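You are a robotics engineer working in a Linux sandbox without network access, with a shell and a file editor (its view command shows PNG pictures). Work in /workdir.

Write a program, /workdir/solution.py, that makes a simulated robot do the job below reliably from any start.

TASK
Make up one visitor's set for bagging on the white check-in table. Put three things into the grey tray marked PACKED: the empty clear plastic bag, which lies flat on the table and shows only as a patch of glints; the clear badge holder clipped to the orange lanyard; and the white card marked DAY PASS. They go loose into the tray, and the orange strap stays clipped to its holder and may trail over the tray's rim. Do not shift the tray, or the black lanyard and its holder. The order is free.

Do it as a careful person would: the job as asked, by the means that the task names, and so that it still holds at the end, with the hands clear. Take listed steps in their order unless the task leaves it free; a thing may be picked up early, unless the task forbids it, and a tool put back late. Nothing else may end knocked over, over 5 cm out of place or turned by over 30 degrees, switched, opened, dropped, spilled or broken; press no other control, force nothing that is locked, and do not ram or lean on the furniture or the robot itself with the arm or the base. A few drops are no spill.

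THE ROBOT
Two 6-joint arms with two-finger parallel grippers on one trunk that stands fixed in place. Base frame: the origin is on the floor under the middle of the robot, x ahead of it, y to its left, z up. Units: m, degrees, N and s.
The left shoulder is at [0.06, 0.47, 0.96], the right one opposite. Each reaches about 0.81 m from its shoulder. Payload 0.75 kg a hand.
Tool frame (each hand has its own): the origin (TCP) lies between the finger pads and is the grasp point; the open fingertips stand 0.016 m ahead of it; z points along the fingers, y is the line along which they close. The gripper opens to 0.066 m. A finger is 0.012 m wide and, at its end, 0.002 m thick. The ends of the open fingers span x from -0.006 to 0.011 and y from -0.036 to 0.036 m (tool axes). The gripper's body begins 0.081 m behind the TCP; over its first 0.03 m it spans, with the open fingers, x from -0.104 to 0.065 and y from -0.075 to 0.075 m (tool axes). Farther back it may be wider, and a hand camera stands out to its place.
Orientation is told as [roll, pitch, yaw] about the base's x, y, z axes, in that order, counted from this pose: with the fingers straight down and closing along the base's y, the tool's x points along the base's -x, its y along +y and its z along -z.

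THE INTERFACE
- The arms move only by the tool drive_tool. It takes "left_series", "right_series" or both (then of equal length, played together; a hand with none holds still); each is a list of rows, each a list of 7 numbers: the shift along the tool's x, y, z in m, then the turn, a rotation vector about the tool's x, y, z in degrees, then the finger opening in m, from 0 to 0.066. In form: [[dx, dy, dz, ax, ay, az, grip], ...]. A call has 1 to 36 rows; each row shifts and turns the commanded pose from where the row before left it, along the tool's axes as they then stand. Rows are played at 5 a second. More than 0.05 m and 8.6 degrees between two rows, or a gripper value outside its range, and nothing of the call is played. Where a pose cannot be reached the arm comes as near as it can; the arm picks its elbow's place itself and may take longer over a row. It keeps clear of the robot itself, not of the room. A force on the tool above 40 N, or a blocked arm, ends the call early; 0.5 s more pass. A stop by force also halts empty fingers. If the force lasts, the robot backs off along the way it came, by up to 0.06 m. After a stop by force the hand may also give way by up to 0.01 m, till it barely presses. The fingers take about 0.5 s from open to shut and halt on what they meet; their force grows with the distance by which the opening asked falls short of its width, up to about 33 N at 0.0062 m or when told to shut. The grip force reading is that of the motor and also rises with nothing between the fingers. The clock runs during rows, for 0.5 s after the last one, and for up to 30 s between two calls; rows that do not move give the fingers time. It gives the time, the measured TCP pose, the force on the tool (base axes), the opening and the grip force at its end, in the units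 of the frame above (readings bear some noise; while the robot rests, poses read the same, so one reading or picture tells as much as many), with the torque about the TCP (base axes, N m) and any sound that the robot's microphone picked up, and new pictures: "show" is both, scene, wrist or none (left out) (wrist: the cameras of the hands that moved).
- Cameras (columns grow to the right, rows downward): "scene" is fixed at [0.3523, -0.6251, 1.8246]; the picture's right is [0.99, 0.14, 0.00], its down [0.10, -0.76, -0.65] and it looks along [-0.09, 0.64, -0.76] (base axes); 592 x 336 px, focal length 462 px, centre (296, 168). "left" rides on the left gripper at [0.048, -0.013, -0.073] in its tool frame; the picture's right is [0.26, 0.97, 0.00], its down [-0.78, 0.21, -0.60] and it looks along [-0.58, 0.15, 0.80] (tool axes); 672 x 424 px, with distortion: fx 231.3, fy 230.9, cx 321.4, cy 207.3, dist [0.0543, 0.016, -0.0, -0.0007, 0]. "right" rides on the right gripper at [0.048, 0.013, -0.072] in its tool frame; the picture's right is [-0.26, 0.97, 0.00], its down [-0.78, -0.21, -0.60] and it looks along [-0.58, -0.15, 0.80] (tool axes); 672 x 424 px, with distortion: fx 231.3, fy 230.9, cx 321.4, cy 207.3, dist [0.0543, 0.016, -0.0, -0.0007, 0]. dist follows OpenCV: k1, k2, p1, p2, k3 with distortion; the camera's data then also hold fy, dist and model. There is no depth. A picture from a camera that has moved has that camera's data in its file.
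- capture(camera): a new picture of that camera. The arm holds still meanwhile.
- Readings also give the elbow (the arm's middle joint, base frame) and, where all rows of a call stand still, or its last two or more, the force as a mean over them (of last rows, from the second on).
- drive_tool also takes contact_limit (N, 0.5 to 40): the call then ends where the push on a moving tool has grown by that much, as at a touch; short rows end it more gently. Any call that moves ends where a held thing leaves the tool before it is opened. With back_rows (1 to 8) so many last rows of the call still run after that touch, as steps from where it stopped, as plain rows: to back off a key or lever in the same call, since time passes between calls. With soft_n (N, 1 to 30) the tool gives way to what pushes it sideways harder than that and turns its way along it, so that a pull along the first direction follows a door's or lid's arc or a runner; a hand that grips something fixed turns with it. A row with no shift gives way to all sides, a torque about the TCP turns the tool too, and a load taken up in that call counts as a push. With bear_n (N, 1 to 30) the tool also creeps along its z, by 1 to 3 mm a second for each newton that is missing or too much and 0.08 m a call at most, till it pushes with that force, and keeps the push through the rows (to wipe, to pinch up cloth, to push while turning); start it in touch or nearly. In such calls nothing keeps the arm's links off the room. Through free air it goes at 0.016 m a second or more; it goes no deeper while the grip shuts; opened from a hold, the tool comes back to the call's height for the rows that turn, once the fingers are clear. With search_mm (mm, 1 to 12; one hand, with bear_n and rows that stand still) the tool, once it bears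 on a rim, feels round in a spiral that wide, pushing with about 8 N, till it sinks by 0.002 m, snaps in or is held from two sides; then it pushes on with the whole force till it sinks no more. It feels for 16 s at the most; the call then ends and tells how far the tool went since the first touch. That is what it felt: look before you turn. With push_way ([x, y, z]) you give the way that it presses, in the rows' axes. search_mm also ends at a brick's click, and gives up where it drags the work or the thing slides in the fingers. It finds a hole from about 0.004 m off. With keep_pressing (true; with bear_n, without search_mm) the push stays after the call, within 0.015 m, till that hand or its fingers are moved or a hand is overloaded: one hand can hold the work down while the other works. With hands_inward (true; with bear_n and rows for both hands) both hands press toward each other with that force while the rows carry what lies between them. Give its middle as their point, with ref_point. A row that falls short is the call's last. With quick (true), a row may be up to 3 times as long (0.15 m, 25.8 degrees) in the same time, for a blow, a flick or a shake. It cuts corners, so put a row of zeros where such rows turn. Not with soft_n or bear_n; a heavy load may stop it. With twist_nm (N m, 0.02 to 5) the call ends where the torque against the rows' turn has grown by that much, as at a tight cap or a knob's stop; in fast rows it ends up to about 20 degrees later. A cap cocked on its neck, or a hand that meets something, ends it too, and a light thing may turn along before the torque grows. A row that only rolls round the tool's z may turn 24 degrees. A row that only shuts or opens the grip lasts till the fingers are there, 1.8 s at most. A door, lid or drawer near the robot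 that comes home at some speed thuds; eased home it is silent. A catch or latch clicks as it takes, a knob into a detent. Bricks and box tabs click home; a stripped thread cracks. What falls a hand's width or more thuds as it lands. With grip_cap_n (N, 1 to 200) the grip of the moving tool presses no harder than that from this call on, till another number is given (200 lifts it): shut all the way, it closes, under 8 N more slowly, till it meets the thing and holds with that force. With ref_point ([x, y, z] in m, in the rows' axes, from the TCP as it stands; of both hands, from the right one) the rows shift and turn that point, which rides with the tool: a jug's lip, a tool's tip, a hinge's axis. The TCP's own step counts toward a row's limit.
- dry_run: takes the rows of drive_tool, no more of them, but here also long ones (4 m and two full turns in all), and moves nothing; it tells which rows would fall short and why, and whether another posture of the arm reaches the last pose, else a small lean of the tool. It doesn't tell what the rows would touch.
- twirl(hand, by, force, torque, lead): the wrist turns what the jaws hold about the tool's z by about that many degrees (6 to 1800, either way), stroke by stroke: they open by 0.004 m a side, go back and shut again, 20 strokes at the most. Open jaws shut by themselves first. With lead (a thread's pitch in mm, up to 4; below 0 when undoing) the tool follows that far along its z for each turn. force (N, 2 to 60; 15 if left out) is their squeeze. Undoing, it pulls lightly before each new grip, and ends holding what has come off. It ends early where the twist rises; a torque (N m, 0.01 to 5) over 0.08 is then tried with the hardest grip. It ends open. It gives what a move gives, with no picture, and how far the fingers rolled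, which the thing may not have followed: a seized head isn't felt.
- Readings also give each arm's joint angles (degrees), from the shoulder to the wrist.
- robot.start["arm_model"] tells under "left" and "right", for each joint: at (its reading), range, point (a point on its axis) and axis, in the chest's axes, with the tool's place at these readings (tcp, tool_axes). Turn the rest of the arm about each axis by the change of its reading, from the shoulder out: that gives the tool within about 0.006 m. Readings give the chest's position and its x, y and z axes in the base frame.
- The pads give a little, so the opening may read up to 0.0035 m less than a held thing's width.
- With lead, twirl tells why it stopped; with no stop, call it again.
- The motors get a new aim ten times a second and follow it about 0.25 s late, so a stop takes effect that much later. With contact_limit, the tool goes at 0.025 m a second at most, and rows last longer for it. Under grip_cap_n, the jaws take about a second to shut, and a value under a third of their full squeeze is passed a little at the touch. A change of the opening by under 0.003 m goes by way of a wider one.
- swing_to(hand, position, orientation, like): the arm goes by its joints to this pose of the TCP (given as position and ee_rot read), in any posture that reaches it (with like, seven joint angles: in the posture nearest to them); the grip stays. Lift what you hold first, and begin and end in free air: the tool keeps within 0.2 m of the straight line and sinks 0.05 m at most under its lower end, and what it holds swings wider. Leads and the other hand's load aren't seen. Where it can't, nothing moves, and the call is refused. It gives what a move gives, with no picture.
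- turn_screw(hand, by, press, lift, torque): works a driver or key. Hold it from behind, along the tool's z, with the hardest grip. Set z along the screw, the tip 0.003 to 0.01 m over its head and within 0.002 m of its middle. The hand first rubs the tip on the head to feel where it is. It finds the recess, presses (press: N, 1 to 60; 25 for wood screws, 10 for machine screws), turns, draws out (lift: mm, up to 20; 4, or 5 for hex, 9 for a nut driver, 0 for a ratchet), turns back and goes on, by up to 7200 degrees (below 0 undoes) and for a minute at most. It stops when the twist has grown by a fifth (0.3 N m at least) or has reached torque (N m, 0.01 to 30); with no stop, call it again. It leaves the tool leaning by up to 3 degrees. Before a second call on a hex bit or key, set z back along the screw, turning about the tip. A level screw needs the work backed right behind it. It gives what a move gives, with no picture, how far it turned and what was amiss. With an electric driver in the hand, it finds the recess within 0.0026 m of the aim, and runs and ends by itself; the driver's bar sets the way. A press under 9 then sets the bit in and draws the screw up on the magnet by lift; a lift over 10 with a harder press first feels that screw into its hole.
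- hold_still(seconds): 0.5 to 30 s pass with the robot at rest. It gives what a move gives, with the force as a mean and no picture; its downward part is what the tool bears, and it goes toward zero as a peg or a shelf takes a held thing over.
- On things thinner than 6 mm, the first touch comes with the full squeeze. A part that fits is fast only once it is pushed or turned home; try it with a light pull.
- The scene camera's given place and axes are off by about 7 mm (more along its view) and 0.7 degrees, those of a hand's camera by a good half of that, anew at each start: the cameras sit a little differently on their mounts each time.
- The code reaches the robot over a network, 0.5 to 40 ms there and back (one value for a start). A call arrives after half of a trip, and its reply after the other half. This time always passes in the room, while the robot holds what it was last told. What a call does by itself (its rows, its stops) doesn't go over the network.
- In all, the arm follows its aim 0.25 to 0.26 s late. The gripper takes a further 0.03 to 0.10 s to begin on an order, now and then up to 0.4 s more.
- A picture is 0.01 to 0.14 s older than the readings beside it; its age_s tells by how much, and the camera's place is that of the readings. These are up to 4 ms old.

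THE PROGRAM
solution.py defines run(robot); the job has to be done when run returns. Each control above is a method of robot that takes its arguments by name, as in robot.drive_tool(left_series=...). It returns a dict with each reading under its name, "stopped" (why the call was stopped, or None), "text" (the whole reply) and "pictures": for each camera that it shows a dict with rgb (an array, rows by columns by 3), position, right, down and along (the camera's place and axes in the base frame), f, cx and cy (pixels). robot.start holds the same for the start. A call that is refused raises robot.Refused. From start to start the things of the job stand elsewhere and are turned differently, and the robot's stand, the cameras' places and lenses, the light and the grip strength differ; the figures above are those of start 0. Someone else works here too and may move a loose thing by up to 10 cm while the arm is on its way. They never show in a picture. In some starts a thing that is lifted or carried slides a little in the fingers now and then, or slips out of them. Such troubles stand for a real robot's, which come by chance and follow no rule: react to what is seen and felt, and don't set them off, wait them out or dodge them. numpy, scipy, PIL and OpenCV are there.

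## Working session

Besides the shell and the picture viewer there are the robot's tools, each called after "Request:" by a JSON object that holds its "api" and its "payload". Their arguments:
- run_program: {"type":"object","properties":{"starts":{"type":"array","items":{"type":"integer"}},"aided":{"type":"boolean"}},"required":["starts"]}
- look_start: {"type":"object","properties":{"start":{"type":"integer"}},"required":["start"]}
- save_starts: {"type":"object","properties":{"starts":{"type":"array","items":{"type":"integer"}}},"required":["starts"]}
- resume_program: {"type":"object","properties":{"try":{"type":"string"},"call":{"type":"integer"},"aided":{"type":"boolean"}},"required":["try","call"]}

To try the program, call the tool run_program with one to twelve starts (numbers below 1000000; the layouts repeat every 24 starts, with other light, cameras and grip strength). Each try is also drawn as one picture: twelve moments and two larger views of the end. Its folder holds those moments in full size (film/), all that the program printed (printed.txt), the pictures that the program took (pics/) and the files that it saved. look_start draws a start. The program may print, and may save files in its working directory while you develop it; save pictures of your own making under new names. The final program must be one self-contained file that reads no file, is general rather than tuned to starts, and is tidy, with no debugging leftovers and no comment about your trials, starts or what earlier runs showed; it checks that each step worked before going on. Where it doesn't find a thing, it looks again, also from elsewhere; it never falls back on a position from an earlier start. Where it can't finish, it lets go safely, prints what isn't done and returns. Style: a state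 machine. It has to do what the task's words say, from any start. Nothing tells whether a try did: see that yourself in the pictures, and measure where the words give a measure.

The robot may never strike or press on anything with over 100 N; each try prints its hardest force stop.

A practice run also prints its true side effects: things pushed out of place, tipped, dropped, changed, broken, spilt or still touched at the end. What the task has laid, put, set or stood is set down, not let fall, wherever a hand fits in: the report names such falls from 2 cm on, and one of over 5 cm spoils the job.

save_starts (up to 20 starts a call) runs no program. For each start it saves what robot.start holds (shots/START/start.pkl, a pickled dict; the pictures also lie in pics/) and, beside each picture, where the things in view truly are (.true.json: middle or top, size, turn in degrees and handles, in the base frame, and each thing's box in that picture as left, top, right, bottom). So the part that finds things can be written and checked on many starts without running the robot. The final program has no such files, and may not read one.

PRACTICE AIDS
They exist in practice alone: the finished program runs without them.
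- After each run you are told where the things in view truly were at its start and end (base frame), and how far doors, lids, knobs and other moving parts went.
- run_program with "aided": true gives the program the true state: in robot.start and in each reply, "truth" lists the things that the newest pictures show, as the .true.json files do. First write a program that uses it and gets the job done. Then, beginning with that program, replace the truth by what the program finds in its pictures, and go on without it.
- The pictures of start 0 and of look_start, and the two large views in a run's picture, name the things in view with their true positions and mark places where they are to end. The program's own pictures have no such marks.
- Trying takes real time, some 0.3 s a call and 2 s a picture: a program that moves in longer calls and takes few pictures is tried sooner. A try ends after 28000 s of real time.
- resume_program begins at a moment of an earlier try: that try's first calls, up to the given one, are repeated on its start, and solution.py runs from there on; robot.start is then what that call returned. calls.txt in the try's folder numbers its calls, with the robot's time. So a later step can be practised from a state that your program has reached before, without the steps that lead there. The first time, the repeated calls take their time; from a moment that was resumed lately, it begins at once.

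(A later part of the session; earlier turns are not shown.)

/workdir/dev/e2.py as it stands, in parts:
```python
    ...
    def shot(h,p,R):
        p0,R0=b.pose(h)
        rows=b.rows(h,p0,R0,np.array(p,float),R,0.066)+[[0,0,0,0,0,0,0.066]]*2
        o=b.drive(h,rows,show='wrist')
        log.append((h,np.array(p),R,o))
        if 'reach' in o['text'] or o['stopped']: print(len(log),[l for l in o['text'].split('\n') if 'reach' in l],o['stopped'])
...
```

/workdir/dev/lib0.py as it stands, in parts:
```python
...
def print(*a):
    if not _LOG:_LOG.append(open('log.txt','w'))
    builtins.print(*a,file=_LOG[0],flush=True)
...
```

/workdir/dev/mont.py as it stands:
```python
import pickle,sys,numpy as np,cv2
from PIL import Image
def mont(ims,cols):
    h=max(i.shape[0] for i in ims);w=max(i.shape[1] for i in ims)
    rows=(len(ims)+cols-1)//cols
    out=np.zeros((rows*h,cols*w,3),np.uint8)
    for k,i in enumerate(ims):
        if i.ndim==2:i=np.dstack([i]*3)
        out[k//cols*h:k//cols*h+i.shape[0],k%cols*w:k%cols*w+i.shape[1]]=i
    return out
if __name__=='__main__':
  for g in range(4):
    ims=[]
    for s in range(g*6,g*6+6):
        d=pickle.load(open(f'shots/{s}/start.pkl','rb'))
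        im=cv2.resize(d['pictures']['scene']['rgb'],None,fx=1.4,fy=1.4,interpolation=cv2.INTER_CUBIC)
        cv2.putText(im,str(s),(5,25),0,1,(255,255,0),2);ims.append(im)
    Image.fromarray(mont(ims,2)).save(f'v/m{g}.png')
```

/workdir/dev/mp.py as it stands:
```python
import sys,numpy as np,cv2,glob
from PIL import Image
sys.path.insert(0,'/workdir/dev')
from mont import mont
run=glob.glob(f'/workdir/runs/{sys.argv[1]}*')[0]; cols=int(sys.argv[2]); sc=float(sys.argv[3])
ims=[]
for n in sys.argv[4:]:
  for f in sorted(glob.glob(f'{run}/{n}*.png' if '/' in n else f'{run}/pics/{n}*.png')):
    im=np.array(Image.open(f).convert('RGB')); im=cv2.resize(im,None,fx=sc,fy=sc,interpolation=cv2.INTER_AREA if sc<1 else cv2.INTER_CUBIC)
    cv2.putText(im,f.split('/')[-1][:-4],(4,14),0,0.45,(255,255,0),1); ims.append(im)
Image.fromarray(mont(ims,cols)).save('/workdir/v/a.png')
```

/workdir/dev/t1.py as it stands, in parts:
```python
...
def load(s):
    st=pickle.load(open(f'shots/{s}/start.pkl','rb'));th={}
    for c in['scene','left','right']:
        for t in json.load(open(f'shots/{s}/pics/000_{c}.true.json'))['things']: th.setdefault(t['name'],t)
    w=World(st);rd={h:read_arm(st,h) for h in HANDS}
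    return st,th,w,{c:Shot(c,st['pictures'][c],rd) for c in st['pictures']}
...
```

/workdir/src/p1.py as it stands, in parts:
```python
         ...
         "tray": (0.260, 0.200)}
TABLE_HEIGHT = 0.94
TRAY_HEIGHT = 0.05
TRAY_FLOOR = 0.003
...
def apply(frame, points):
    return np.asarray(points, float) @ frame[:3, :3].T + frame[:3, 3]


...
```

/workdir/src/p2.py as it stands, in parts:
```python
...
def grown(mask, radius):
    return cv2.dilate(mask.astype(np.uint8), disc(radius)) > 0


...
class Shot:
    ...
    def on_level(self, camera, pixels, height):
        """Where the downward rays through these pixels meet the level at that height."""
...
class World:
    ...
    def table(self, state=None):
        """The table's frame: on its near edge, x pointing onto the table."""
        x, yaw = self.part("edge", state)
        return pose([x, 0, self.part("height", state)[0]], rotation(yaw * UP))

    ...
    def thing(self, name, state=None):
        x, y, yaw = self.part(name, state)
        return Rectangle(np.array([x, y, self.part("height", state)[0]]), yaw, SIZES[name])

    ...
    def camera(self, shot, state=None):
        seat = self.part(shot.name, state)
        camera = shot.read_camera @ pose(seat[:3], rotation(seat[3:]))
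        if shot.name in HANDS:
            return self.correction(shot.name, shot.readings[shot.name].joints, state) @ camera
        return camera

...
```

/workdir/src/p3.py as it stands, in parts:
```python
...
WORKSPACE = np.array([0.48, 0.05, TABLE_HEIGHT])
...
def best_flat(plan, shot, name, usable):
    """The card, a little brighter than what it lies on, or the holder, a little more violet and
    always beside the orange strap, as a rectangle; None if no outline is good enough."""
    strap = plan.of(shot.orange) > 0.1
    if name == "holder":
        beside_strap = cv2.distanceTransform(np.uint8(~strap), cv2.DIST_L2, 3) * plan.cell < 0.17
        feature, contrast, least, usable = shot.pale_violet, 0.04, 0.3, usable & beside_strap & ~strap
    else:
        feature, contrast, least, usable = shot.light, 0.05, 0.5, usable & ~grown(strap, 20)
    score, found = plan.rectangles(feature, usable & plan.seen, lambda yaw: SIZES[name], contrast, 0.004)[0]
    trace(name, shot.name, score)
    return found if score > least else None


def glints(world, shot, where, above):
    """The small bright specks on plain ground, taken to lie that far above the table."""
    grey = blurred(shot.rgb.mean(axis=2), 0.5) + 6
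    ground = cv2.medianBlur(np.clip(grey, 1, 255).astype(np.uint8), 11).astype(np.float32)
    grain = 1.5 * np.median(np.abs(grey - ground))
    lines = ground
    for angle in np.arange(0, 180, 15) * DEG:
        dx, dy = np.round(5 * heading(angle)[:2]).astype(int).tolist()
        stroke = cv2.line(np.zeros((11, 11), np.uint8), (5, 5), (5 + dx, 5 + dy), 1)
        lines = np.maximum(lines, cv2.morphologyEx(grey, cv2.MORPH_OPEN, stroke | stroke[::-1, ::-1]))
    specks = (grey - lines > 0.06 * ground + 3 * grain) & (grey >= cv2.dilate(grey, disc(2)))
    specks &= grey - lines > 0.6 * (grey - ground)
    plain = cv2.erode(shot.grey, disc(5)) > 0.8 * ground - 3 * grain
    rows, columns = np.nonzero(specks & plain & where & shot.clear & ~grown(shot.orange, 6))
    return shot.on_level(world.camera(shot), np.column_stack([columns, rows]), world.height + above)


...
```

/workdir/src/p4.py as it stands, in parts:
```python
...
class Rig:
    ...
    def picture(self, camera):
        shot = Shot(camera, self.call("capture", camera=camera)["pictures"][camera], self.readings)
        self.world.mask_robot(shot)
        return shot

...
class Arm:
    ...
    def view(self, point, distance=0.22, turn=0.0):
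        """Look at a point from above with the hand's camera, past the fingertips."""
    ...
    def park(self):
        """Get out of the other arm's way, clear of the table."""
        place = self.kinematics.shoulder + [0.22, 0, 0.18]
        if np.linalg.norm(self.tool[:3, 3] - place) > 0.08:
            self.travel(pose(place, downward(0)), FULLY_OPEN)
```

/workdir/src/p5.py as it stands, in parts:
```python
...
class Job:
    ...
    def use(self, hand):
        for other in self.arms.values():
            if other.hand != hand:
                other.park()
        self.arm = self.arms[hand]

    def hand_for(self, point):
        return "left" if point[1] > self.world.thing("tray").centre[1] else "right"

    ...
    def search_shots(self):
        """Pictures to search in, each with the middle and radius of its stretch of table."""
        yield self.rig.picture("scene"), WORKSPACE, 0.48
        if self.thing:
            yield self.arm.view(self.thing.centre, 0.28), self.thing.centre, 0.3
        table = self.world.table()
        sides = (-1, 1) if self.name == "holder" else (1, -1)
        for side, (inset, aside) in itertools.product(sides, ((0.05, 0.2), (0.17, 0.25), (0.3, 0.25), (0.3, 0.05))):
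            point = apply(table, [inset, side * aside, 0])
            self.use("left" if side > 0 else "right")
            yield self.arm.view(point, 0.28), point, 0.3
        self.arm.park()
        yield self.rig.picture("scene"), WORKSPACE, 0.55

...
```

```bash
        q = dict(o); q['pictures'] = {c: {k: v for k, v in p.items() if k != 'rgb'} for c, p in (o.get('pictures') or {}).items()}
        n = len(_D['rec']); _D['rec'].append((name, kw, q))
        if name in ('drive_tool', 'hold_still'):
            h = _D['h'] = 'left' if 'left_series' in kw else 'right' if 'right_series' in kw else _D['h']
            _log(f"  {n} {h[0]} {len(kw.get(h + '_series', []))}r t={o['clock']} p={o[h + '_position']} r={o[h + '_ee_rot']} F={o[h + '_ft_force']} w={o[h + '_width']} g={o[h + '_grasp_force']}", o['stopped'] or '')
            for l in o['text'].split('\n'):
                if not l.startswith(('left_', 'right_', 'chest', 'clock', 'left joints', 'right joints')): _log('   >>', l)
        else:
            _log(f'  {n} {name}', kw.get('camera', ''), *[(k, t['centre'], t.get('yaw'), t.get('tilt'), t.get('foot_top_z')) for k in ('card', 'holder', 'bag') for t in tr if t['name'] == _NM[k] and name == 'snap'])
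        o = dict(o); o.pop('truth', None); return o
    def __getattr__(s, name):
        return lambda **kw: s.keep(name, kw, getattr(s.r, name)(**kw))
_run = run
def run(robot):
    try: _run(_Rec(robot))
    except Exception: _log(_tb.format_exc()); print('CRASH', _tb.format_exc()[-400:])
    finally:
        _log('cpu', _time.process_time())
        if 'path' not in _D: _pk.dump(_D['rec'], open('rec.pkl', 'wb'))
E
cat > dev/build.py <<'E'
import sys,re
src=''.join(open(f'/workdir/src/p{i}.py').read() for i in range(1,6))
mode=sys.argv[1] if len(sys.argv)>1 else 'dev'
if mode=='final': src=re.sub(r'^ *trace\(.*\n','',src,flags=re.M)
else: src+=open('/workdir/dev/hook.py').read().replace('SNAP',str(mode=='snap'))+'\n'.join(sys.argv[2:])+'\n'
compile(src,'solution.py','exec');open('/workdir/solution.py','w').write(src);print(mode,src.count('\n'),'lines')
E
cat > dev/t3.py <<'E'
exec(open('dev/t1.py').read().split("if __name__")[0])
for s in range(40):
    st,th,w,S=load(s);sc=S['scene'];FO.clear();TR.clear()
    w.mask_robot(sc);e=find_edge(w,sc);t=find_tray(w,sc)
    print(s,e,t,[err(find_on_table(w,sc,n,WORKSPACE,.48),th,n) for n in('card','holder','bag')],[round(float(x[2]),2) for x in TR if x[0]!='surprise'])
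E
python dev/build.py snap; OMP_NUM_THREADS=1 python dev/t3.py
```

```text
/dev/vda        252G  1.7G   80G   2% /
snap 1275 lines
0 True True [[-8, -9, 0], [-10, -5, 0], None] [0.69, 0.99, 0.58, 8.0]
1 True True [[-8, 1, -1], [-14, 11, -1], [6, -4, 90]] [0.56, 1.0, 0.45, 25.0]
2 True True [[-3, 2, 0], None, None] [0.65, 0.95, 0.29, 6.0]
3 True True [[-6, 0, -1], [-15, 1, -1], [-5, -2, 90]] [0.46, 0.87, 0.38, 42.0]
4 True True [[-14, -9, 0], [-17, -6, -2], [-5, -3, 89]] [0.61, 0.98, 0.51, 34.0]
5 True True [[-4, -9, 0], [-11, 2, 0], None] [0.55, 0.63, 0.47]
6 True True [[4, -4, 0], [-2, -5, -1], [6, -5, 86]] [0.52, 1.01, 0.42, 36.0]
7 True True [[-8, -11, 0], [-9, -5, -2], None] [0.6, 0.68, 0.42, 5.0]
8 True True [[-6, 14, 0], None, [-3, 13, -86]] [0.5, 0.97, 0.35, 41.0]
9 True True [[18, -25, -1], [13, -18, -2], [14, -32, 68]] [0.67, 0.98, 0.42, 12.0]
10 True True [[-3, -11, 0], [-2, -2, 0], [-4, 0, -87]] [0.51, 0.98, 0.51, 27.0]
11 True True [[6, -44, -2], [-2, -23, -1], [5, -38, 75]] [0.8, 0.99, 0.52, 15.0]
12 True True [[7, -8, 1], [14, -4, 0], [14, -3, -80]] [0.78, 0.99, 0.54, 18.0]
13 True True [[1, -3, 1], [8, -2, -2], [11, -10, 25]] [0.5, 0.97, 0.49, 14.0]
14 True True [[-6, -9, 0], [-7, 1, 0], [1, -7, -89]] [0.69, 0.98, 0.49, 30.0]
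15 True True [[-10, 0, 0], None, [-11, -1, 89]] [0.68, 0.86, 0.45, 20.0]
16 True True [[6, -10, -1], [5, -2, -2], [34, -5, 72]] [0.74, 0.98, 0.55, 12.0]
17 True True [[8, 8, -1], [-1, 17, -2], [32, 10, 84]] [0.68, 1.01, 0.41, 9.0]
18 True True [[-9, -17, -1], [-6, -10, -1], [2, -14, 86]] [0.61, 0.99, 0.48, 23.0]
19 True True [[-2, -8, 0], [11, -3, 0], [13, -8, -89]] [0.84, 0.99, 0.56, 28.0]
20 True True [[-19, 2, -1], None, [-25, 0, 83]] [0.48, 0.76, 0.29, 38.0]
21 True True [[-7, 12, -1], [257, -146, -81], [-14, 29, -76]] [0.73, 0.94, 0.31, 25.0]
22 True True [[-15, -33, 0], [-12, -22, 0], [16, -34, 29]] [0.64, 0.57, 0.57, 8.0]
23 True True [[1, -4, 0], [-1, 2, -1], [8, -6, 83]] [0.45, 1.0, 0.51, 15.0]
24 True True [[-6, -1, 0], [-12, 10, -1], [-2, 6, 84]] [0.46, 0.98, 0.4, 37.0]
25 True True [[-13, 10, -1], [355, -37, -72], None] [0.96, 0.6, 0.33]
26 True True [[5, -10, 0], [8, -6, 0], [6, -7, -89]] [0.74, 0.99, 0.53, 24.0]
27 True True [[-5, -15, 0], [-2, -17, 0], None] [0.52, 0.97, 0.52, 7.0]
28 True True [[-2, -19, 0], [3, -7, -1], [1, -19, -88]] [0.52, 0.98, 0.54, 28.0]
29 True True [[-10, 3, 0], [-19, 26, 2], [-10, 3, 89]] [0.51, 1.0, 0.41, 35.0]
30 True True [[-7, 1, -1], [255, -152, 89], [-12, 14, 88]] [0.53, 1.01, 0.31, 53.0]
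31 True True [[-4, 3, 0], [-13, 8, 0], None] [0.68, 0.98, 0.49, 6.0]
32 True True [[-12, 3, -1], None, [-6, 5, 90]] [0.51, 0.67, 0.29, 45.0]
33 True True [[-2, -12, 0], [4, -7, 0], [3, -9, -82]] [0.62, 0.96, 0.46, 38.0]
34 True True [[-5, -4, 0], [-1, 4, 0], [-1, 10, 87]] [0.52, 0.98, 0.5, 36.0]
35 True True [[14, 4, -1], [-68, 134, 86], [14, 2, 89]] [0.81, 1.0, 0.36, 39.0]
36 True True [[3, -11, 1], [8, -5, -1], [1, -1, 89]] [0.64, 0.98, 0.49, 32.0]
37 True True [[-1, 4, 0], [3, 6, -1], [-2, 11, 88]] [0.7, 0.99, 0.56, 27.0]
38 True True [[-14, -5, -1], None, [-6, -13, 90]] [0.46, 0.98, 0.3, 42.0]
39 True True [[4, -8, 0], None, [-1, 0, 26]] [0.68, 0.97, 0.47, 24.0]
```

```bash
cd /workdir && python - <<'E'
s=open('src/p1.py').read()
s=s.replace("TABLE_HEIGHT = 0.94\n",'THICKNESS = {"card": 0.0004, "holder": 0.003}\nTABLE_HEIGHT = 0.94\n')
open('src/p1.py','w').write(s)
s=open('src/p3.py').read()
s=s.replace("0.04, 0.3, usable","0.04, 0.38, usable")
s=s.replace('''def glints(''','''def strap_places(world, shot):
    """Three places along the orange strap, from near to far; none if it doesn't show."""
    rows, columns = np.nonzero(~grown(~shot.orange, 1))
    points = shot.on_level(world.camera(shot), np.column_stack([columns, rows]), world.height)
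    points = points[(np.linalg.norm(points - WORKSPACE, axis=1) < 0.55) & (world.inset(points) > -0.03)]
    if len(points) < 30:
        return []
    parts = np.array_split(points[np.argsort(world.inset(points))], 5)
    return [np.median(part, axis=0) for part in parts[::2]]


def glints(''')
open('src/p3.py','w').write(s)
s=open('src/p5.py').read()
old=s[s.index('        yield self.rig.picture("scene"), WORKSPACE, 0.48'):s.index("        self.arm.park()\n        yield")]
new='''        scene = self.rig.picture("scene")
        yield scene, WORKSPACE, 0.48
        places = strap_places(self.world, scene) if self.name == "holder" else []
        places += [self.thing.centre] if self.thing else []
        sweep = [[inset, side * aside, 0] for side in (1, -1)
                 for inset, aside in ((0.3, 0.22), (0.17, 0.25), (0.05, 0.25), (0.35, 0.03))]
        for place in places + list(apply(self.world.table(), sweep)):
            self.use(self.hand_for(place))
            yield self.arm.view(place, 0.28), place, 0.3
'''
s=s.replace(old,new)
open('src/p5.py','w').write(s)
E
python dev/build.py snap
```

```text
snap 1287 lines
```

Request:
{"api": "run_program", "payload": {"starts": [0], "aided": true}}

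```text
start 0: the program ran to its end; ended at 161 s after 108 calls; force stops 0; side effects: none; picture: runs/009_start0/film.png
truly, at the start (base frame, m): plastic bag middle [0.568, 0.213, 0.941], its own corners [[0.628, 0.147, 0.943], [0.652, 0.244, 0.941], [0.509, 0.279, 0.94], [0.485, 0.182, 0.941]], 100% lying open; packed tray middle [0.36, 0.007, 0.965], turned 87.0 degrees; orange lanyard's badge holder middle [0.282, -0.18, 0.942], turned 180.0 degrees; day pass middle [0.354, 0.235, 0.94], turned -56.0 degrees; swivel ring middle [0.355, -0.17, 0.942], turned to 0.0 degrees (shut 0.0, open 360.0); tape crimp middle [0.373, -0.163, 0.942], turned to -0.6 degrees (shut -170.0, open 170.0); orange lanyard middle [0.388, -0.161, 0.947], its own corners [[0.391, -0.166, 0.941], [0.391, -0.166, 0.943], [0.384, -0.148, 0.943], [0.384, -0.148, 0.941]], 75% lying open; short black lanyard middle [0.591, -0.324, 0.947], its own corners [[0.603, -0.23, 0.944], [0.621, -0.238, 0.946], [0.603, -0.23, 0.946], [0.621, -0.238, 0.944]], 80% lying open
truly, at the end (base frame, m): plastic bag middle [0.355, -0.005, 0.954], its own corners [[0.439, -0.003, 0.944], [0.372, 0.07, 0.945], [0.282, -0.002, 0.966], [0.327, -0.068, 0.976]], 73% lying open; packed tray middle [0.36, 0.007, 0.965], turned 87.0 degrees; orange lanyard's badge holder middle [0.377, 0.037, 0.952], turned 156.0 degrees; short black lanyard middle [0.591, -0.324, 0.947], its own corners [[0.603, -0.23, 0.944], [0.621, -0.238, 0.946], [0.603, -0.23, 0.946], [0.621, -0.238, 0.944]], 80% lying open; orange lanyard middle [0.403, -0.093, 0.959], its own corners [[0.411, -0.045, 0.948], [0.411, -0.045, 0.95], [0.431, -0.044, 0.948], [0.431, -0.044, 0.946]], 63% lying open
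truly, parts that move: swivel ring turns from 0 (shut) to 360 (open) degrees: 0 at the start, 0 to 0 on the way, 0 at the end; tape crimp turns from -170 (shut) to 170 (open) degrees: -0.6 at the start, -0.6 to -0.6 on the way, -0.6 at the end; tape crimp turns from -170 (shut) to 170 (open) degrees: -0.6 at the start, -0.6 to -0.6 on the way, -0.6 at the end; swivel ring turns from 0 (shut) to 360 (open) degrees: 0 at the start, 0 to 0 on the way, 0 at the end; swivel ring turns from 0 (shut) to 360 (open) degrees: 0 at the start, 0 to 0 on the way, 0 at the end; tape crimp turns from -170 (shut) to 170 (open) degrees: -0.3 at the start, -0.3 to -0.3 on the way, -0.3 at the end; snap hook turns from -75 (shut) to 143 (open) degrees: 137.5 at the start, 137.5 to 137.5 on the way, 137.5 at the end; tape crimp turns from -170 (shut) to 170 (open) degrees: -0.6 at the start, -0.6 to -0.6 on the way, -0.6 at the end
The day pass is in the tray.
The plastic bag is in the tray.
The orange lanyard's badge holder is in the tray.
```

View /workdir/runs/009_start0/film.png

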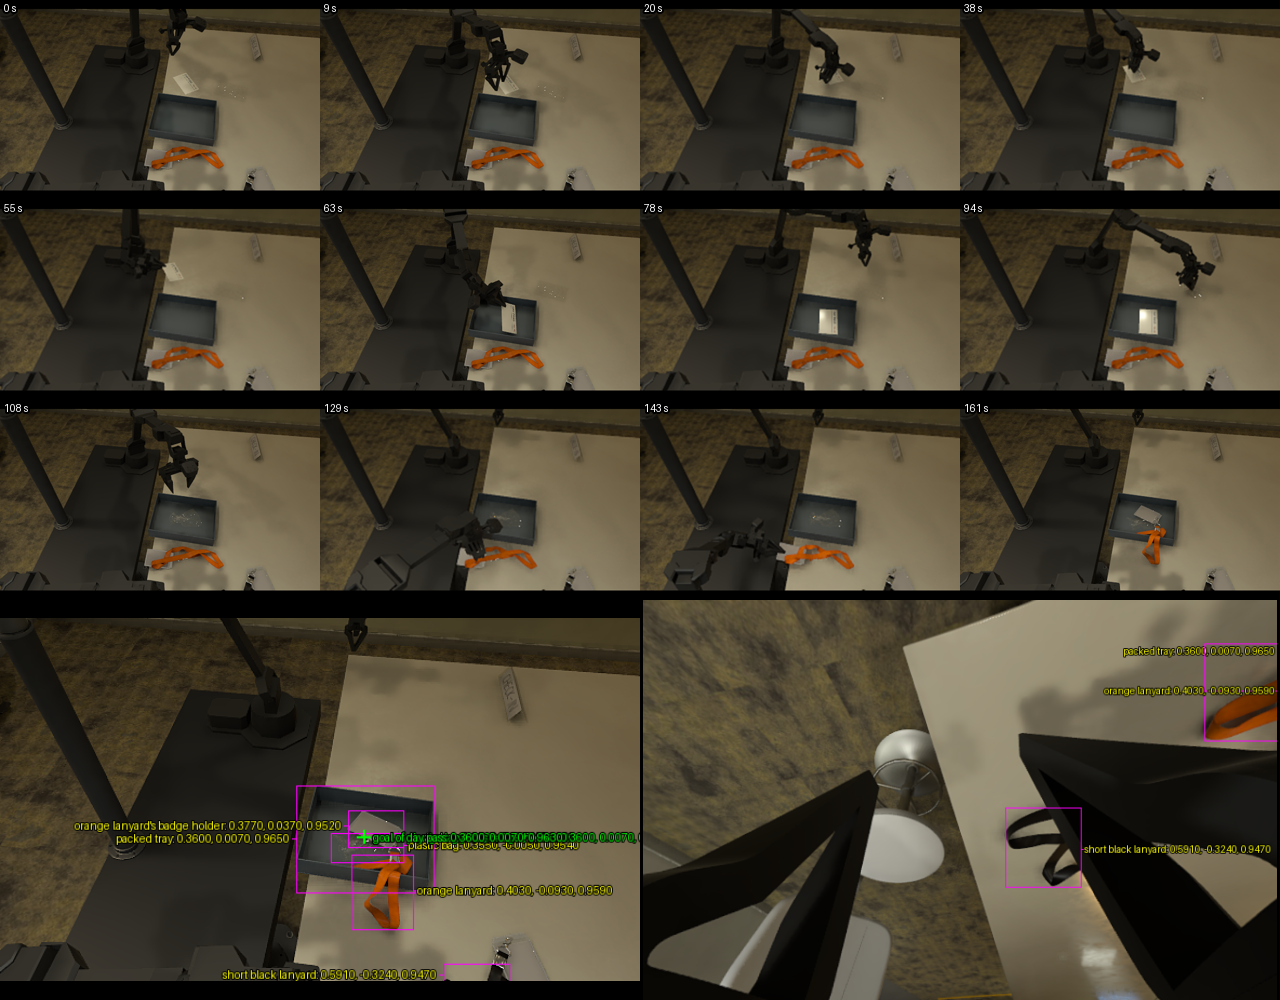

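```bash
cd /workdir && cat runs/009_start0/log.txt | sed -e 's/, / /g' -e 's/      follow/ f/' -e 's/surprise/s/' -e 's/share //' | cut -c1-170
```

```text
  0 start 
## SURVEY None thing None tray [-360 -7 3] edge 0.0000 0.0 h 0.9400 [0. 0. 0. 0. 0. 0.]
  1 capture scene
  2 capture left
  3 capture right
 f fingers 1.00 n 30 s 1.4
 f fingers 1.00 n 30 s 0.7
 f edge 0.78 n 52 s 0.0
      tray scene 0.69
 f tray 1.00 n 42 s 0.0
 f edge 0.98 n 41 s 0.4
  4 l 21r t=5.4 p=[0.3255 0.062 1.127] r=[14.2 -15.0 -97.3] F=[-1.5 3.0 0.9] w=0.0659 g=0.1 
      lag [-0.7 -2.2 -2.7] [ 0.3 -0.1  0.5]
  5 capture left
 f edge 0.83 n 15 s 0.7
 f tray 0.67 n 19 s 2.0
  6 l 15r t=9.2 p=[0.3322 0.0523 1.1258] r=[-10.5 -15.1 -15.9] F=[-9.6 16.6 -13.0] w=0.0659 g=0.0 
      lag [ 1.7 -1.  -2.6] [-0.  -0.  -0.3]
  7 capture left
 f tray 0.88 n 24 s 3.7
## CHOOSE None thing None tray [4 -16 -1] edge 0.2474 -2.3 h 0.9438 [ 0.8 -0.2 -0.   0.6 -1.9 -1.2]
## SEARCH card thing None tray [4 -16 -1] edge 0.2474 -2.3 h 0.9438 [ 0.8 -0.2 -0.   0.6 -1.9 -1.2]
  8 capture scene
      card scene 0.57
 f card 0.97 n 32 s 0.0
## INSPECT card thing [7 -15 -1] tray [3 -16 -1] edge 0.2471 -2.3 h 0.9438 [ 0.9 -0.2 -0.   0.7 -1.9 -1.2]
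  9 l 9r t=11.9 p=[0.3766 0.2248 1.0999] r=[1.9 2.5 -7.3] F=[15.3 -12.6 6.6] w=0.0659 g=0.0 
      lag [-5.   3.9  6.6] [ 0.2 -1.   0.2]
  10 capture left
      card left 0.81
 f card 1.00 n 49 s 0.1
  11 l 2r t=13.4 p=[0.3758 0.2255 1.0997] r=[2.0 2.6 -7.3] F=[16.2 -11.9 8.4] w=0.0 g=25.4 
## SLIDE card thing [5 -15 -2] tray [1 -17 0] edge 0.2454 -2.2 h 0.9432 [ 1.  -0.1 -0.1  0.7 -1.8 -0.9]
  12 l 5r t=14.9 p=[0.3647 0.2295 1.0501] r=[1.6 2.9 -17.7] F=[14.6 -11.2 5.0] w=0.0 g=25.3 
      lag [-5.1  1.1  8.1] [ 0.2 -1.2  0.3]
  13 l 5r t=16.4 p=[0.3607 0.2316 0.9877] r=[1.2 1.9 -17.9] F=[7.7 -4.3 3.5] w=0.0 g=25.5 
  14 l 4r t=17.8 p=[0.3607 0.2315 0.9758] r=[0.9 1.1 -18.0] F=[2.5 -0.3 6.3] w=0.0 g=25.7 
  15 l 6r t=19.5 p=[0.3596 0.2313 0.9589] r=[0.8 0.9 -18.1] F=[0.9 0.4 6.6] w=0.0 g=25.5 
  16 l 2r t=20.4 p=[0.3593 0.2313 0.9561] r=[0.8 0.9 -18.1] F=[3.3 0.3 11.1] w=0.0 g=25.7 
  17 l 2r t=21.3 p=[0.3594 0.2313 0.956] r=[0.8 0.8 -18.1] F=[4.7 -0.4 19.1] w=0.0 g=25.2 
  18 capture left
  19 l 6r t=23.1 p=[0.358 0.232 0.9813] r=[1.7 3.1 -18.1] F=[0.4 -0.8 -8.5] w=0.0 g=25.4 
## INSPECT card thing [-18 -80 4] tray [1 -17 0] edge 0.2454 -2.2 h 0.9424 [ 1.  -0.1 -0.2  0.7 -1.7 -0.9]
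  20 l 7r t=25.5 p=[0.3673 0.2286 1.1071] r=[1.3 1.2 -8.2] F=[-12.4 9.7 -10.0] w=0.0659 g=0.0 
      lag [ 2.7  0.3 -2.2] [-0.3  0.2 -0.3]
  21 capture left
      card left 0.87
 f card 0.96 n 54 s 0.4
## INSPECT card thing [5 -15 -1] tray [0 -16 0] edge 0.2443 -2.1 h 0.9421 [ 1.1 -0.1 -0.2  0.7 -1.5 -0.8]
  22 l 5r t=27.2 p=[0.394 0.2923 1.0994] r=[2.0 2.6 2.0] F=[17.0 -7.9 8.9] w=0.0659 g=0.0 
      lag [-1.4  3.3  5.2] [ 0.5 -1.4 -0.1]
  23 capture left
      card left 0.96
 f card 1.00 n 56 s 0.2
## SLIDE card thing [2 -13 -1] tray [-3 -14 0] edge 0.2419 -2.0 h 0.9431 [ 1.3 -0.3 -0.   0.8 -1.  -0.5]
  24 l 5r t=29.2 p=[0.3817 0.2974 1.0511] r=[1.1 2.2 -7.4] F=[14.9 -8.4 5.6] w=0.0 g=25.9 
      lag [-0.5  0.8  6.6] [-0.1 -1.2  0.6]
  25 l 5r t=30.8 p=[0.3808 0.2978 0.991] r=[0.6 0.7 -7.8] F=[0.5 -0.5 6.2] w=0.0 g=26.0 
  26 l 4r t=32.1 p=[0.3811 0.2978 0.9736] r=[0.6 0.7 -7.8] F=[1.0 -0.4 6.2] w=0.0 g=25.5 
  27 l 5r t=33.6 p=[0.3811 0.2978 0.9579] r=[0.6 0.7 -7.9] F=[1.3 -1.2 5.4] w=0.0 g=26.2 
  28 l 2r t=34.5 p=[0.3812 0.2978 0.9563] r=[0.5 0.6 -7.9] F=[2.9 -0.2 12.6] w=0.0 g=25.9 
  29 l 2r t=35.5 p=[0.3819 0.2977 0.9561] r=[0.5 0.4 -8.0] F=[2.1 -1.7 19.0] w=0.0 g=25.7 
  30 capture left
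 f card 1.00 n 29 s 0.2
  31 l 11r t=38.3 p=[0.2939 0.2987 0.9563] r=[0.2 -1.4 -7.9] F=[15.6 -4.3 21.0] w=0.0 g=25.4 
  32 l 3r t=39.5 p=[0.2855 0.2989 0.9563] r=[0.2 -1.4 -7.9] F=[15.0 -4.9 21.2] w=0.0 g=25.5 
  33 l 6r t=41.2 p=[0.2849 0.3003 0.9858] r=[1.4 1.5 -8.1] F=[-3.2 1.4 -7.5] w=0.0 g=25.9 
## INSPECT card thing [3 -11 -1] tray [-4 -13 0] edge 0.2409 -2.0 h 0.9446 [ 1.4 -0.3 -0.3  0.7 -0.6 -0.4]
  34 l 7r t=43.9 p=[0.2939 0.2992 1.0979] r=[1.7 1.7 -7.4] F=[0.2 0.0 -7.8] w=0.0659 g=0.1 
      lag [ 1.1 -0.9  7.4] [ 0.5 -1.  -0.2]
  35 capture left
 f edge 0.84 n 32 s 0.1
      card left 0.86
 f card 1.00 n 52 s 0.0
## PINCH_FLAT card thing [1 -10 -1] tray [-4 -13 0] edge 0.2407 -1.9 h 0.9447 [ 1.4 -0.3 -0.3  0.7 -0.6 -0.4]
  36 l 21r t=49.1 p=[0.1874 0.3252 1.0259] r=[79.6 0.2 -90.4] F=[-3.3 -13.3 -3.3] w=0.04 g=0.0 
      lag [1.2 1.8 0.1] [ 0.4 -0.1 -0.1]
  37 capture left
 f edge 0.50 n 14 s 7.6
 f tray 1.00 n 35 s 6.9
 f card 1.00 n 26 s 0.0
  38 l 5r t=50.8 p=[0.1826 0.3241 0.9547] r=[78.8 -0.8 -90.7] F=[-0.4 -3.8 3.2] w=0.04 g=0.1 
  39 l 5r t=52.3 p=[0.2109 0.3252 0.9527] r=[78.9 0.1 -90.8] F=[-6.0 -9.8 -8.9] w=0.04 g=0.0 
  40 l 5r t=53.9 p=[0.2287 0.3268 0.9507] r=[78.8 0.2 -90.8] F=[-5.5 -10.0 -10.7] w=0.04 g=0.0 
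  41 snap left ('card' [0.278 0.302 0.94] -62.0 0 [0.94 0.94]) ('holder' [0.282 -0.18 0.942] 180.0 0 [0.94 0.943]) ('bag' [0.568 0.213 0.941] None None None)
  42 l 2r t=55.0 p=[0.2293 0.3268 0.9514] r=[79.0 -0.3 -90.7] F=[-1.1 -3.8 -0.1] w=0.0 g=33.3 
  43 l 4r t=56.3 p=[0.2297 0.3315 0.9887] r=[78.6 0.6 -90.9] F=[2.9 -2.4 -12.5] w=0.0 g=31.1 
## LAY_FLAT card thing [-6 -10 0] tray [-10 -11 0] edge 0.2363 -1.7 h 0.9422 [ 1.4 -0.4  0.2  0.6  0.2  0. ]
  44 l 15r t=60.0 p=[0.3459 0.0364 1.0683] r=[51.7 0.0 -105.6] F=[-0.8 -1.7 6.5] w=0.0 g=31.4 
      lag [ 3.3 -1.  -3.6] [0.3 0.3 0.3]
  45 l 4r t=61.3 p=[0.3481 0.0362 1.0342] r=[51.7 -0.1 -105.6] F=[-0.7 -1.2 6.9] w=0.0 g=31.0 
  46 l 5r t=62.9 p=[0.3498 0.0346 1.0152] r=[51.8 -0.1 -105.4] F=[-0.2 -1.9 6.4] w=0.0 g=30.7 
  47 snap scene ('card' [0.381 -0.001 0.983] -82.0 39 [0.943 1.022]) ('holder' [0.282 -0.18 0.942] 180.0 0 [0.94 0.943]) ('bag' [0.568 0.213 0.941] None None None)
  48 l 1r t=65.0 p=[0.35 0.035 1.0153] r=[51.8 -0.1 -105.2] F=[-1.6 4.7 -1.0] w=0.0081 g=0.1 
  49 l 11r t=67.7 p=[0.3258 0.0401 0.9848] r=[35.6 1.7 -105.7] F=[7.9 -17.0 -0.8] w=0.0289 g=0.0 
  50 l 6r t=69.4 p=[0.3248 0.0405 1.05] r=[35.3 2.1 -105.4] F=[0.6 -2.3 -7.8] w=0.0289 g=0.1 
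## CONFIRM card thing [-108 288 24] tray [-10 -11 0] edge 0.2363 -1.7 h 0.9422 [ 1.4 -0.4  0.2  0.6  0.2  0. ]
  51 l 12r t=72.6 p=[0.3308 0.0552 1.1236] r=[1.0 -20.0 -57.6] F=[-5.8 6.9 -4.4] w=0.0659 g=0.1 
      lag [ 1.2 -1.5  0.3] [ 0.2  0.  -0.4]
  52 capture left
 f tray 0.90 n 21 s 3.7
      card left 0.97
## CHOOSE card thing [-108 288 24] tray [-10 -11 -1] edge 0.2361 -1.7 h 0.9423 [ 1.3 -0.7  0.2  0.7  0.2  0. ]
## SEARCH bag thing None tray [-10 -11 -1] edge 0.2361 -1.7 h 0.9423 [ 1.3 -0.7  0.2  0.7  0.2  0. ]
  53 capture scene
      bag (0.022711819037795067 0.1250952184200287) 8
  54 l 12r t=75.8 p=[0.4977 0.2509 1.1157] r=[0.3 -18.0 -27.0] F=[3.2 -2.2 -3.6] w=0.0659 g=0.1 
      lag [-4.3  1.3 14.9] [-0.4 -1.7  0. ]
  55 capture left
 f tray 1.00 n 10 s 0.8
      bag (0.09631713479757309 0.12560269236564636) 49
## INSPECT bag thing [-22 -7 1] tray [-10 -11 -1] edge 0.2362 -1.7 h 0.9419 [ 1.2 -0.6  0.2  0.7  0.1  0.1]
  56 l 7r t=77.9 p=[0.5139 0.2462 1.0997] r=[-10.0 -17.3 3.9] F=[1.1 -1.0 6.8] w=0.0659 g=0.0 
      lag [ 0.5 -2.1 -5. ] [-0.6  0.  -0.1]
  57 capture left
      bag (0.1010185033082962 0.1429256945848465) 58
## PINCH_BAG bag thing [-8 -10 -3] tray [-10 -11 -1] edge 0.2362 -1.7 h 0.9419 [ 1.2 -0.6  0.2  0.7  0.1  0.1]
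  58 l 7r t=80.2 p=[0.5607 0.2201 1.0509] r=[0.0 -19.1 -26.6] F=[-21.3 10.5 -9.7] w=0.05 g=0.0 
      lag [-1.3 -0.8  1.3] [-0.6 -0.5  0.5]
  59 l 5r t=81.8 p=[0.5705 0.2152 0.9872] r=[0.1 -19.5 -26.8] F=[2.3 -0.9 5.8] w=0.05 g=0.0 
  60 l 5r t=83.3 p=[0.5695 0.2146 0.9679] r=[0.2 -19.5 -26.9] F=[4.0 -1.0 6.0] w=0.05 g=0.0 
  61 l 5r t=84.8 p=[0.5702 0.2148 0.9593] r=[0.3 -20.1 -27.0] F=[12.5 -5.8 13.4] w=0.05 g=0.3 
  62 l 2r t=85.7 p=[0.5708 0.2145 0.9592] r=[0.4 -20.5 -27.1] F=[11.9 -5.5 15.4] w=0.05 g=0.1 
  63 l 2r t=86.7 p=[0.571 0.2144 0.9592] r=[0.4 -21.0 -27.1] F=[13.1 -5.1 17.5] w=0.05 g=0.0 
  64 snap left ('card' [0.381 0.008 0.943] -87.0 0 [0.943 0.943]) ('holder' [0.282 -0.18 0.942] 180.0 0 [0.94 0.943]) ('bag' [0.571 0.212 0.941] None None None)
  65 l 4r t=93.8 p=[0.5716 0.2145 0.9593] r=[0.6 -21.6 -27.3] F=[8.3 -3.1 14.4] w=0.0019 g=8.8 
  66 l 9r t=96.1 p=[0.5619 0.2199 1.0362] r=[0.5 -18.0 -27.2] F=[-7.1 3.1 -9.1] w=0.0019 g=9.3 
## LAY_BAG bag thing [-3 -16 -3] tray [-10 -11 -1] edge 0.2362 -1.7 h 0.9419 [ 1.2 -0.6  0.2  0.7  0.1  0.1]
  67 l 11r t=99.0 p=[0.3635 0.0071 1.0306] r=[-14.0 -10.6 -1.3] F=[15.4 -22.2 6.0] w=0.0019 g=9.0 
      lag [-3.4 -0.7 15.5] [ 1.8 -1.2  0. ]
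  68 l 6r t=100.7 p=[0.3624 0.0061 0.9689] r=[-14.5 -11.0 -1.2] F=[10.2 -16.2 3.7] w=0.0019 g=9.4 
  69 l 2r t=101.6 p=[0.3605 0.0075 0.9632] r=[-14.2 -10.8 -1.2] F=[12.9 -17.9 2.9] w=0.0019 g=9.5 
  70 l 2r t=102.8 p=[0.3601 0.007 0.9658] r=[-14.6 -11.0 -1.4] F=[11.4 -16.4 3.9] w=0.03 g=0.0 
  71 l 6r t=104.5 p=[0.3628 0.0067 1.032] r=[-14.6 -10.9 -1.3] F=[-5.5 5.9 -7.8] w=0.03 g=0.1 
## CONFIRM bag thing [199 191 -3] tray [-10 -11 -1] edge 0.2362 -1.7 h 0.9419 [ 1.2 -0.6  0.2  0.7  0.1  0.1]
  72 l 11r t=107.5 p=[0.3352 0.0472 1.106] r=[0.8 -17.7 -57.3] F=[5.2 -7.2 -2.5] w=0.0659 g=0.0 
      lag [-4.5  5.3 15.6] [ 0.1 -1.9  0.2]
  73 capture left
 f tray 0.94 n 18 s 1.5
      bag (0.13526330888271332 0.08270877599716187) 71
## CHOOSE bag thing [199 191 -3] tray [-10 -12 -1] edge 0.2363 -1.7 h 0.9417 [ 1.1 -0.7  0.3  0.8  0.2  0.2]
## SEARCH holder thing None tray [-10 -12 -1] edge 0.2363 -1.7 h 0.9417 [ 1.1 -0.7  0.3  0.8  0.2  0.2]
  74 capture scene
      holder scene 0.51
 f holder 0.88 n 29 s 0.2
## INSPECT holder thing [-6 -6 0] tray [-10 -12 -1] edge 0.2359 -1.7 h 0.9417 [ 1.2 -0.7  0.3  0.8  0.2  0.2]
  75 l 17r t=111.9 p=[0.2884 0.4787 1.1349] r=[-0.1 0.8 1.1] F=[9.8 -0.8 4.3] w=0.0659 g=0.1 
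      lag [-4.8 -1.5  4.1] [-0.8 -0.6 -0.1]
  76 r 12r t=114.9 p=[0.2855 -0.1844 1.1056] r=[-0.8 0.5 22.7] F=[-7.8 -12.6 -9.0] w=0.0659 g=0.0 
      lag [-0.1  2.3  0.2] [-0.8 -0.5 -0.1]
  77 capture right
 f tray 0.94 n 17 s 0.4
      holder right 0.52
 f holder 1.00 n 37 s 0.2
  78 r 2r t=116.4 p=[0.2865 -0.1829 1.1057] r=[-0.6 0.1 22.7] F=[-6.5 -9.0 -6.2] w=0.0 g=25.9 
## SLIDE holder thing [-4 -5 0] tray [-9 -10 -1] edge 0.2377 -1.5 h 0.9419 [ 0.   0.   0.3 -1.2  1.   1.1]
  79 r 5r t=118.0 p=[0.2816 -0.1766 1.0552] r=[0.5 0.6 33.3] F=[11.2 13.4 7.6] w=0.0 g=25.6 
      lag [-3.7 -2.4  7.5] [-1.1 -1.5 -0.3]
  80 r 5r t=119.5 p=[0.2793 -0.1795 0.9918] r=[0.9 -0.5 33.3] F=[5.1 6.4 5.6] w=0.0 g=25.7 
  81 r 5r t=121.0 p=[0.2792 -0.1791 0.9773] r=[1.1 -1.3 33.3] F=[0.9 2.6 7.7] w=0.0 g=25.7 
  82 r 5r t=122.5 p=[0.2793 -0.1785 0.9634] r=[1.1 -1.2 33.3] F=[1.2 1.8 6.7] w=0.0 g=25.8 
  83 r 2r t=123.5 p=[0.2795 -0.179 0.9605] r=[1.1 -1.3 33.3] F=[2.0 4.0 13.3] w=0.0 g=25.8 
  84 r 2r t=124.4 p=[0.2796 -0.1788 0.9604] r=[1.3 -1.8 33.3] F=[4.1 4.9 21.2] w=0.0 g=25.6 
  85 capture right
 f holder 1.00 n 19 s 0.0
  86 r 4r t=125.8 p=[0.2637 -0.1789 0.9605] r=[0.7 -3.0 32.8] F=[14.9 8.6 18.7] w=0.0 g=25.1 
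  87 r 3r t=127.0 p=[0.253 -0.1785 0.9604] r=[0.7 -3.0 32.8] F=[13.1 7.5 19.1] w=0.0 g=26.0 
  88 r 6r t=128.7 p=[0.2527 -0.181 0.9886] r=[0.2 0.1 33.2] F=[-4.3 -3.7 -7.6] w=0.0 g=25.4 
## INSPECT holder thing [1 -3 2] tray [-6 -9 0] edge 0.2399 -1.3 h 0.9415 [ 0.1 -0.3  0.8 -1.5  0.4  0. ]
  89 r 7r t=131.1 p=[0.2626 -0.1739 1.106] r=[1.0 0.2 26.4] F=[-9.3 -10.8 -11.0] w=0.0659 g=0.0 
      lag [0.  0.6 2.1] [-0.8 -0.3  0.4]
  90 capture right
 f tray 0.50 n 12 s 0.2
      holder right 0.38
 f holder 1.00 n 26 s 0.1
## PINCH_FLAT holder thing [-1 -4 1] tray [-6 -9 0] edge 0.2399 -1.3 h 0.9415 [ 0.1 -0.3  0.8 -1.6  0.3  0. ]
  91 r 18r t=135.6 p=[0.1687 -0.1828 1.017] r=[-76.5 -0.1 87.5] F=[-1.6 3.7 5.6] w=0.04 g=0.0 
      lag [-2.4 -0.1  0.5] [-0.1 -0.4 -0. ]
  92 capture right
 f tray 1.00 n 32 s 1.4
 f holder 1.00 n 19 s 0.0
  93 r 5r t=137.3 p=[0.1649 -0.1816 0.9478] r=[-77.0 1.2 87.2] F=[-0.9 4.3 5.8] w=0.04 g=0.0 
  94 r 5r t=138.8 p=[0.191 -0.1833 0.9429] r=[-77.1 1.9 87.1] F=[-4.7 8.3 -3.0] w=0.04 g=0.0 
  95 r 5r t=140.4 p=[0.2132 -0.1836 0.943] r=[-77.2 2.5 87.2] F=[-3.9 12.7 -7.9] w=0.04 g=0.0 
  96 snap right ('holder' [0.254 -0.181 0.942] 179.0 0 [0.94 0.943]) ('bag' [0.361 0.012 0.955] None None None)
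  97 r 2r t=141.5 p=[0.2139 -0.1845 0.9467] r=[-77.2 1.8 87.5] F=[-3.1 3.7 -0.3] w=0.003 g=33.2 
  98 r 4r t=142.9 p=[0.2142 -0.1842 0.9798] r=[-77.0 3.1 87.8] F=[-0.1 -2.0 -9.8] w=0.0019 g=32.4 
## LAY_FLAT holder thing [-8 -5 0] tray [-9 -11 -1] edge 0.2370 -1.6 h 0.9416 [ 0.5 -0.5  1.1 -1.5  0.8  1.5]
  99 r 13r t=146.1 p=[0.3417 -0.0012 1.0589] r=[-44.3 0.0 104.6] F=[0.1 3.9 6.6] w=0.0019 g=33.5 
      lag [ 2.9 -0.8 -0.5] [ 0.1 -0.4  0.5]
  100 r 4r t=147.4 p=[0.3426 -0.0023 1.0236] r=[-44.2 -0.1 104.5] F=[0.1 4.3 6.4] w=0.0019 g=33.1 
  101 r 4r t=148.7 p=[0.3466 -0.0008 1.0128] r=[-44.8 -0.1 104.8] F=[-0.9 2.5 9.6] w=0.0019 g=33.0 
  102 snap scene ('holder' [0.376 0.007 0.986] -165.0 43 [0.949 1.023]) ('bag' [0.376 -0.002 0.955] None None None)
  103 r 1r t=150.1 p=[0.3464 -0.0009 1.0125] r=[-44.7 -0.2 104.8] F=[0.5 2.7 -1.2] w=0.0081 g=0.1 
  104 r 11r t=152.8 p=[0.3188 -0.007 0.9821] r=[-34.5 1.1 104.6] F=[8.2 20.1 0.2] w=0.0252 g=0.1 
  105 r 6r t=154.6 p=[0.3191 -0.007 1.0494] r=[-34.3 1.5 104.3] F=[-1.0 -3.1 -8.3] w=0.0252 g=0.1 
## CONFIRM holder thing [-130 -223 23] tray [-9 -11 -1] edge 0.2370 -1.6 h 0.9416 [ 0.5 -0.5  1.1 -1.5  0.8  1.5]
  106 r 12r t=157.5 p=[0.3225 -0.0447 1.1067] r=[0.4 -18.7 59.5] F=[-2.1 -0.8 -9.8] w=0.0659 g=0.1 
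      lag [-1.4 -5.2 21.9] [-0.4 -2.5  0.4]
  107 capture right
 f tray 0.95 n 20 s 12.3
      holder right 0.56
## CHOOSE holder thing [-130 -223 23] tray [-5 -7 0] edge 0.2393 -1.3 h 0.9434 [ 0.1 -1.   1.1 -1.5  1.   1.3]
## FINISH holder thing [-130 -223 23] tray [-5 -7 0] edge 0.2393 -1.3 h 0.9434 [ 0.1 -1.   1.1 -1.5  1.   1.3]
  108 r 16r t=161.4 p=[0.2933 -0.4648 1.1409] r=[1.7 -0.8 1.5] F=[11.5 1.2 6.9] w=0.0659 g=0.2 
      lag [-4.  -0.3  1. ] [ 0.2 -0.3 -0.1]
cpu 4.79671184
```

```bash
cd /workdir && ls runs/009_start0/film && python dev/mp.py 009 3 0.8 052_left 073_left 074_scene 041_left 096_right 107_right 077_right 090_right 037_left && python - <<'E'
import pickle
R=pickle.load(open('runs/009_start0/rec.pkl','rb'))
for i,(n,kw,o) in enumerate(R):
    tr=o.get('truth') or []
    tr=tr.get('things') if isinstance(tr,dict) else tr
    if i>45 and tr: print(i,n,kw.get('camera'),[(t['centre'],t['foot_top_z'],t['tilt']) for t in tr if t['name']=='day pass'])
E
```

```text
00_0s.png
01_9s.png
02_20s.png
03_38s.png
04_55s.png
05_63s.png
06_78s.png
07_94s.png
08_108s.png
09_129s.png
10_143s.png
11_161s.pngTraceback (most recent call last):
  File "/workdir/dev/mp.py", line 11, in <module>
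    Image.fromarray(mont(ims,cols)).save('/workdir/v/a.png')
                    ~~~~^^^^^^^^^^
  File "/workdir/dev/mont.py", line 4, in mont
    h=max(i.shape[0] for i in ims);w=max(i.shape[1] for i in ims)
ValueError: max() iterable argument is empty
```

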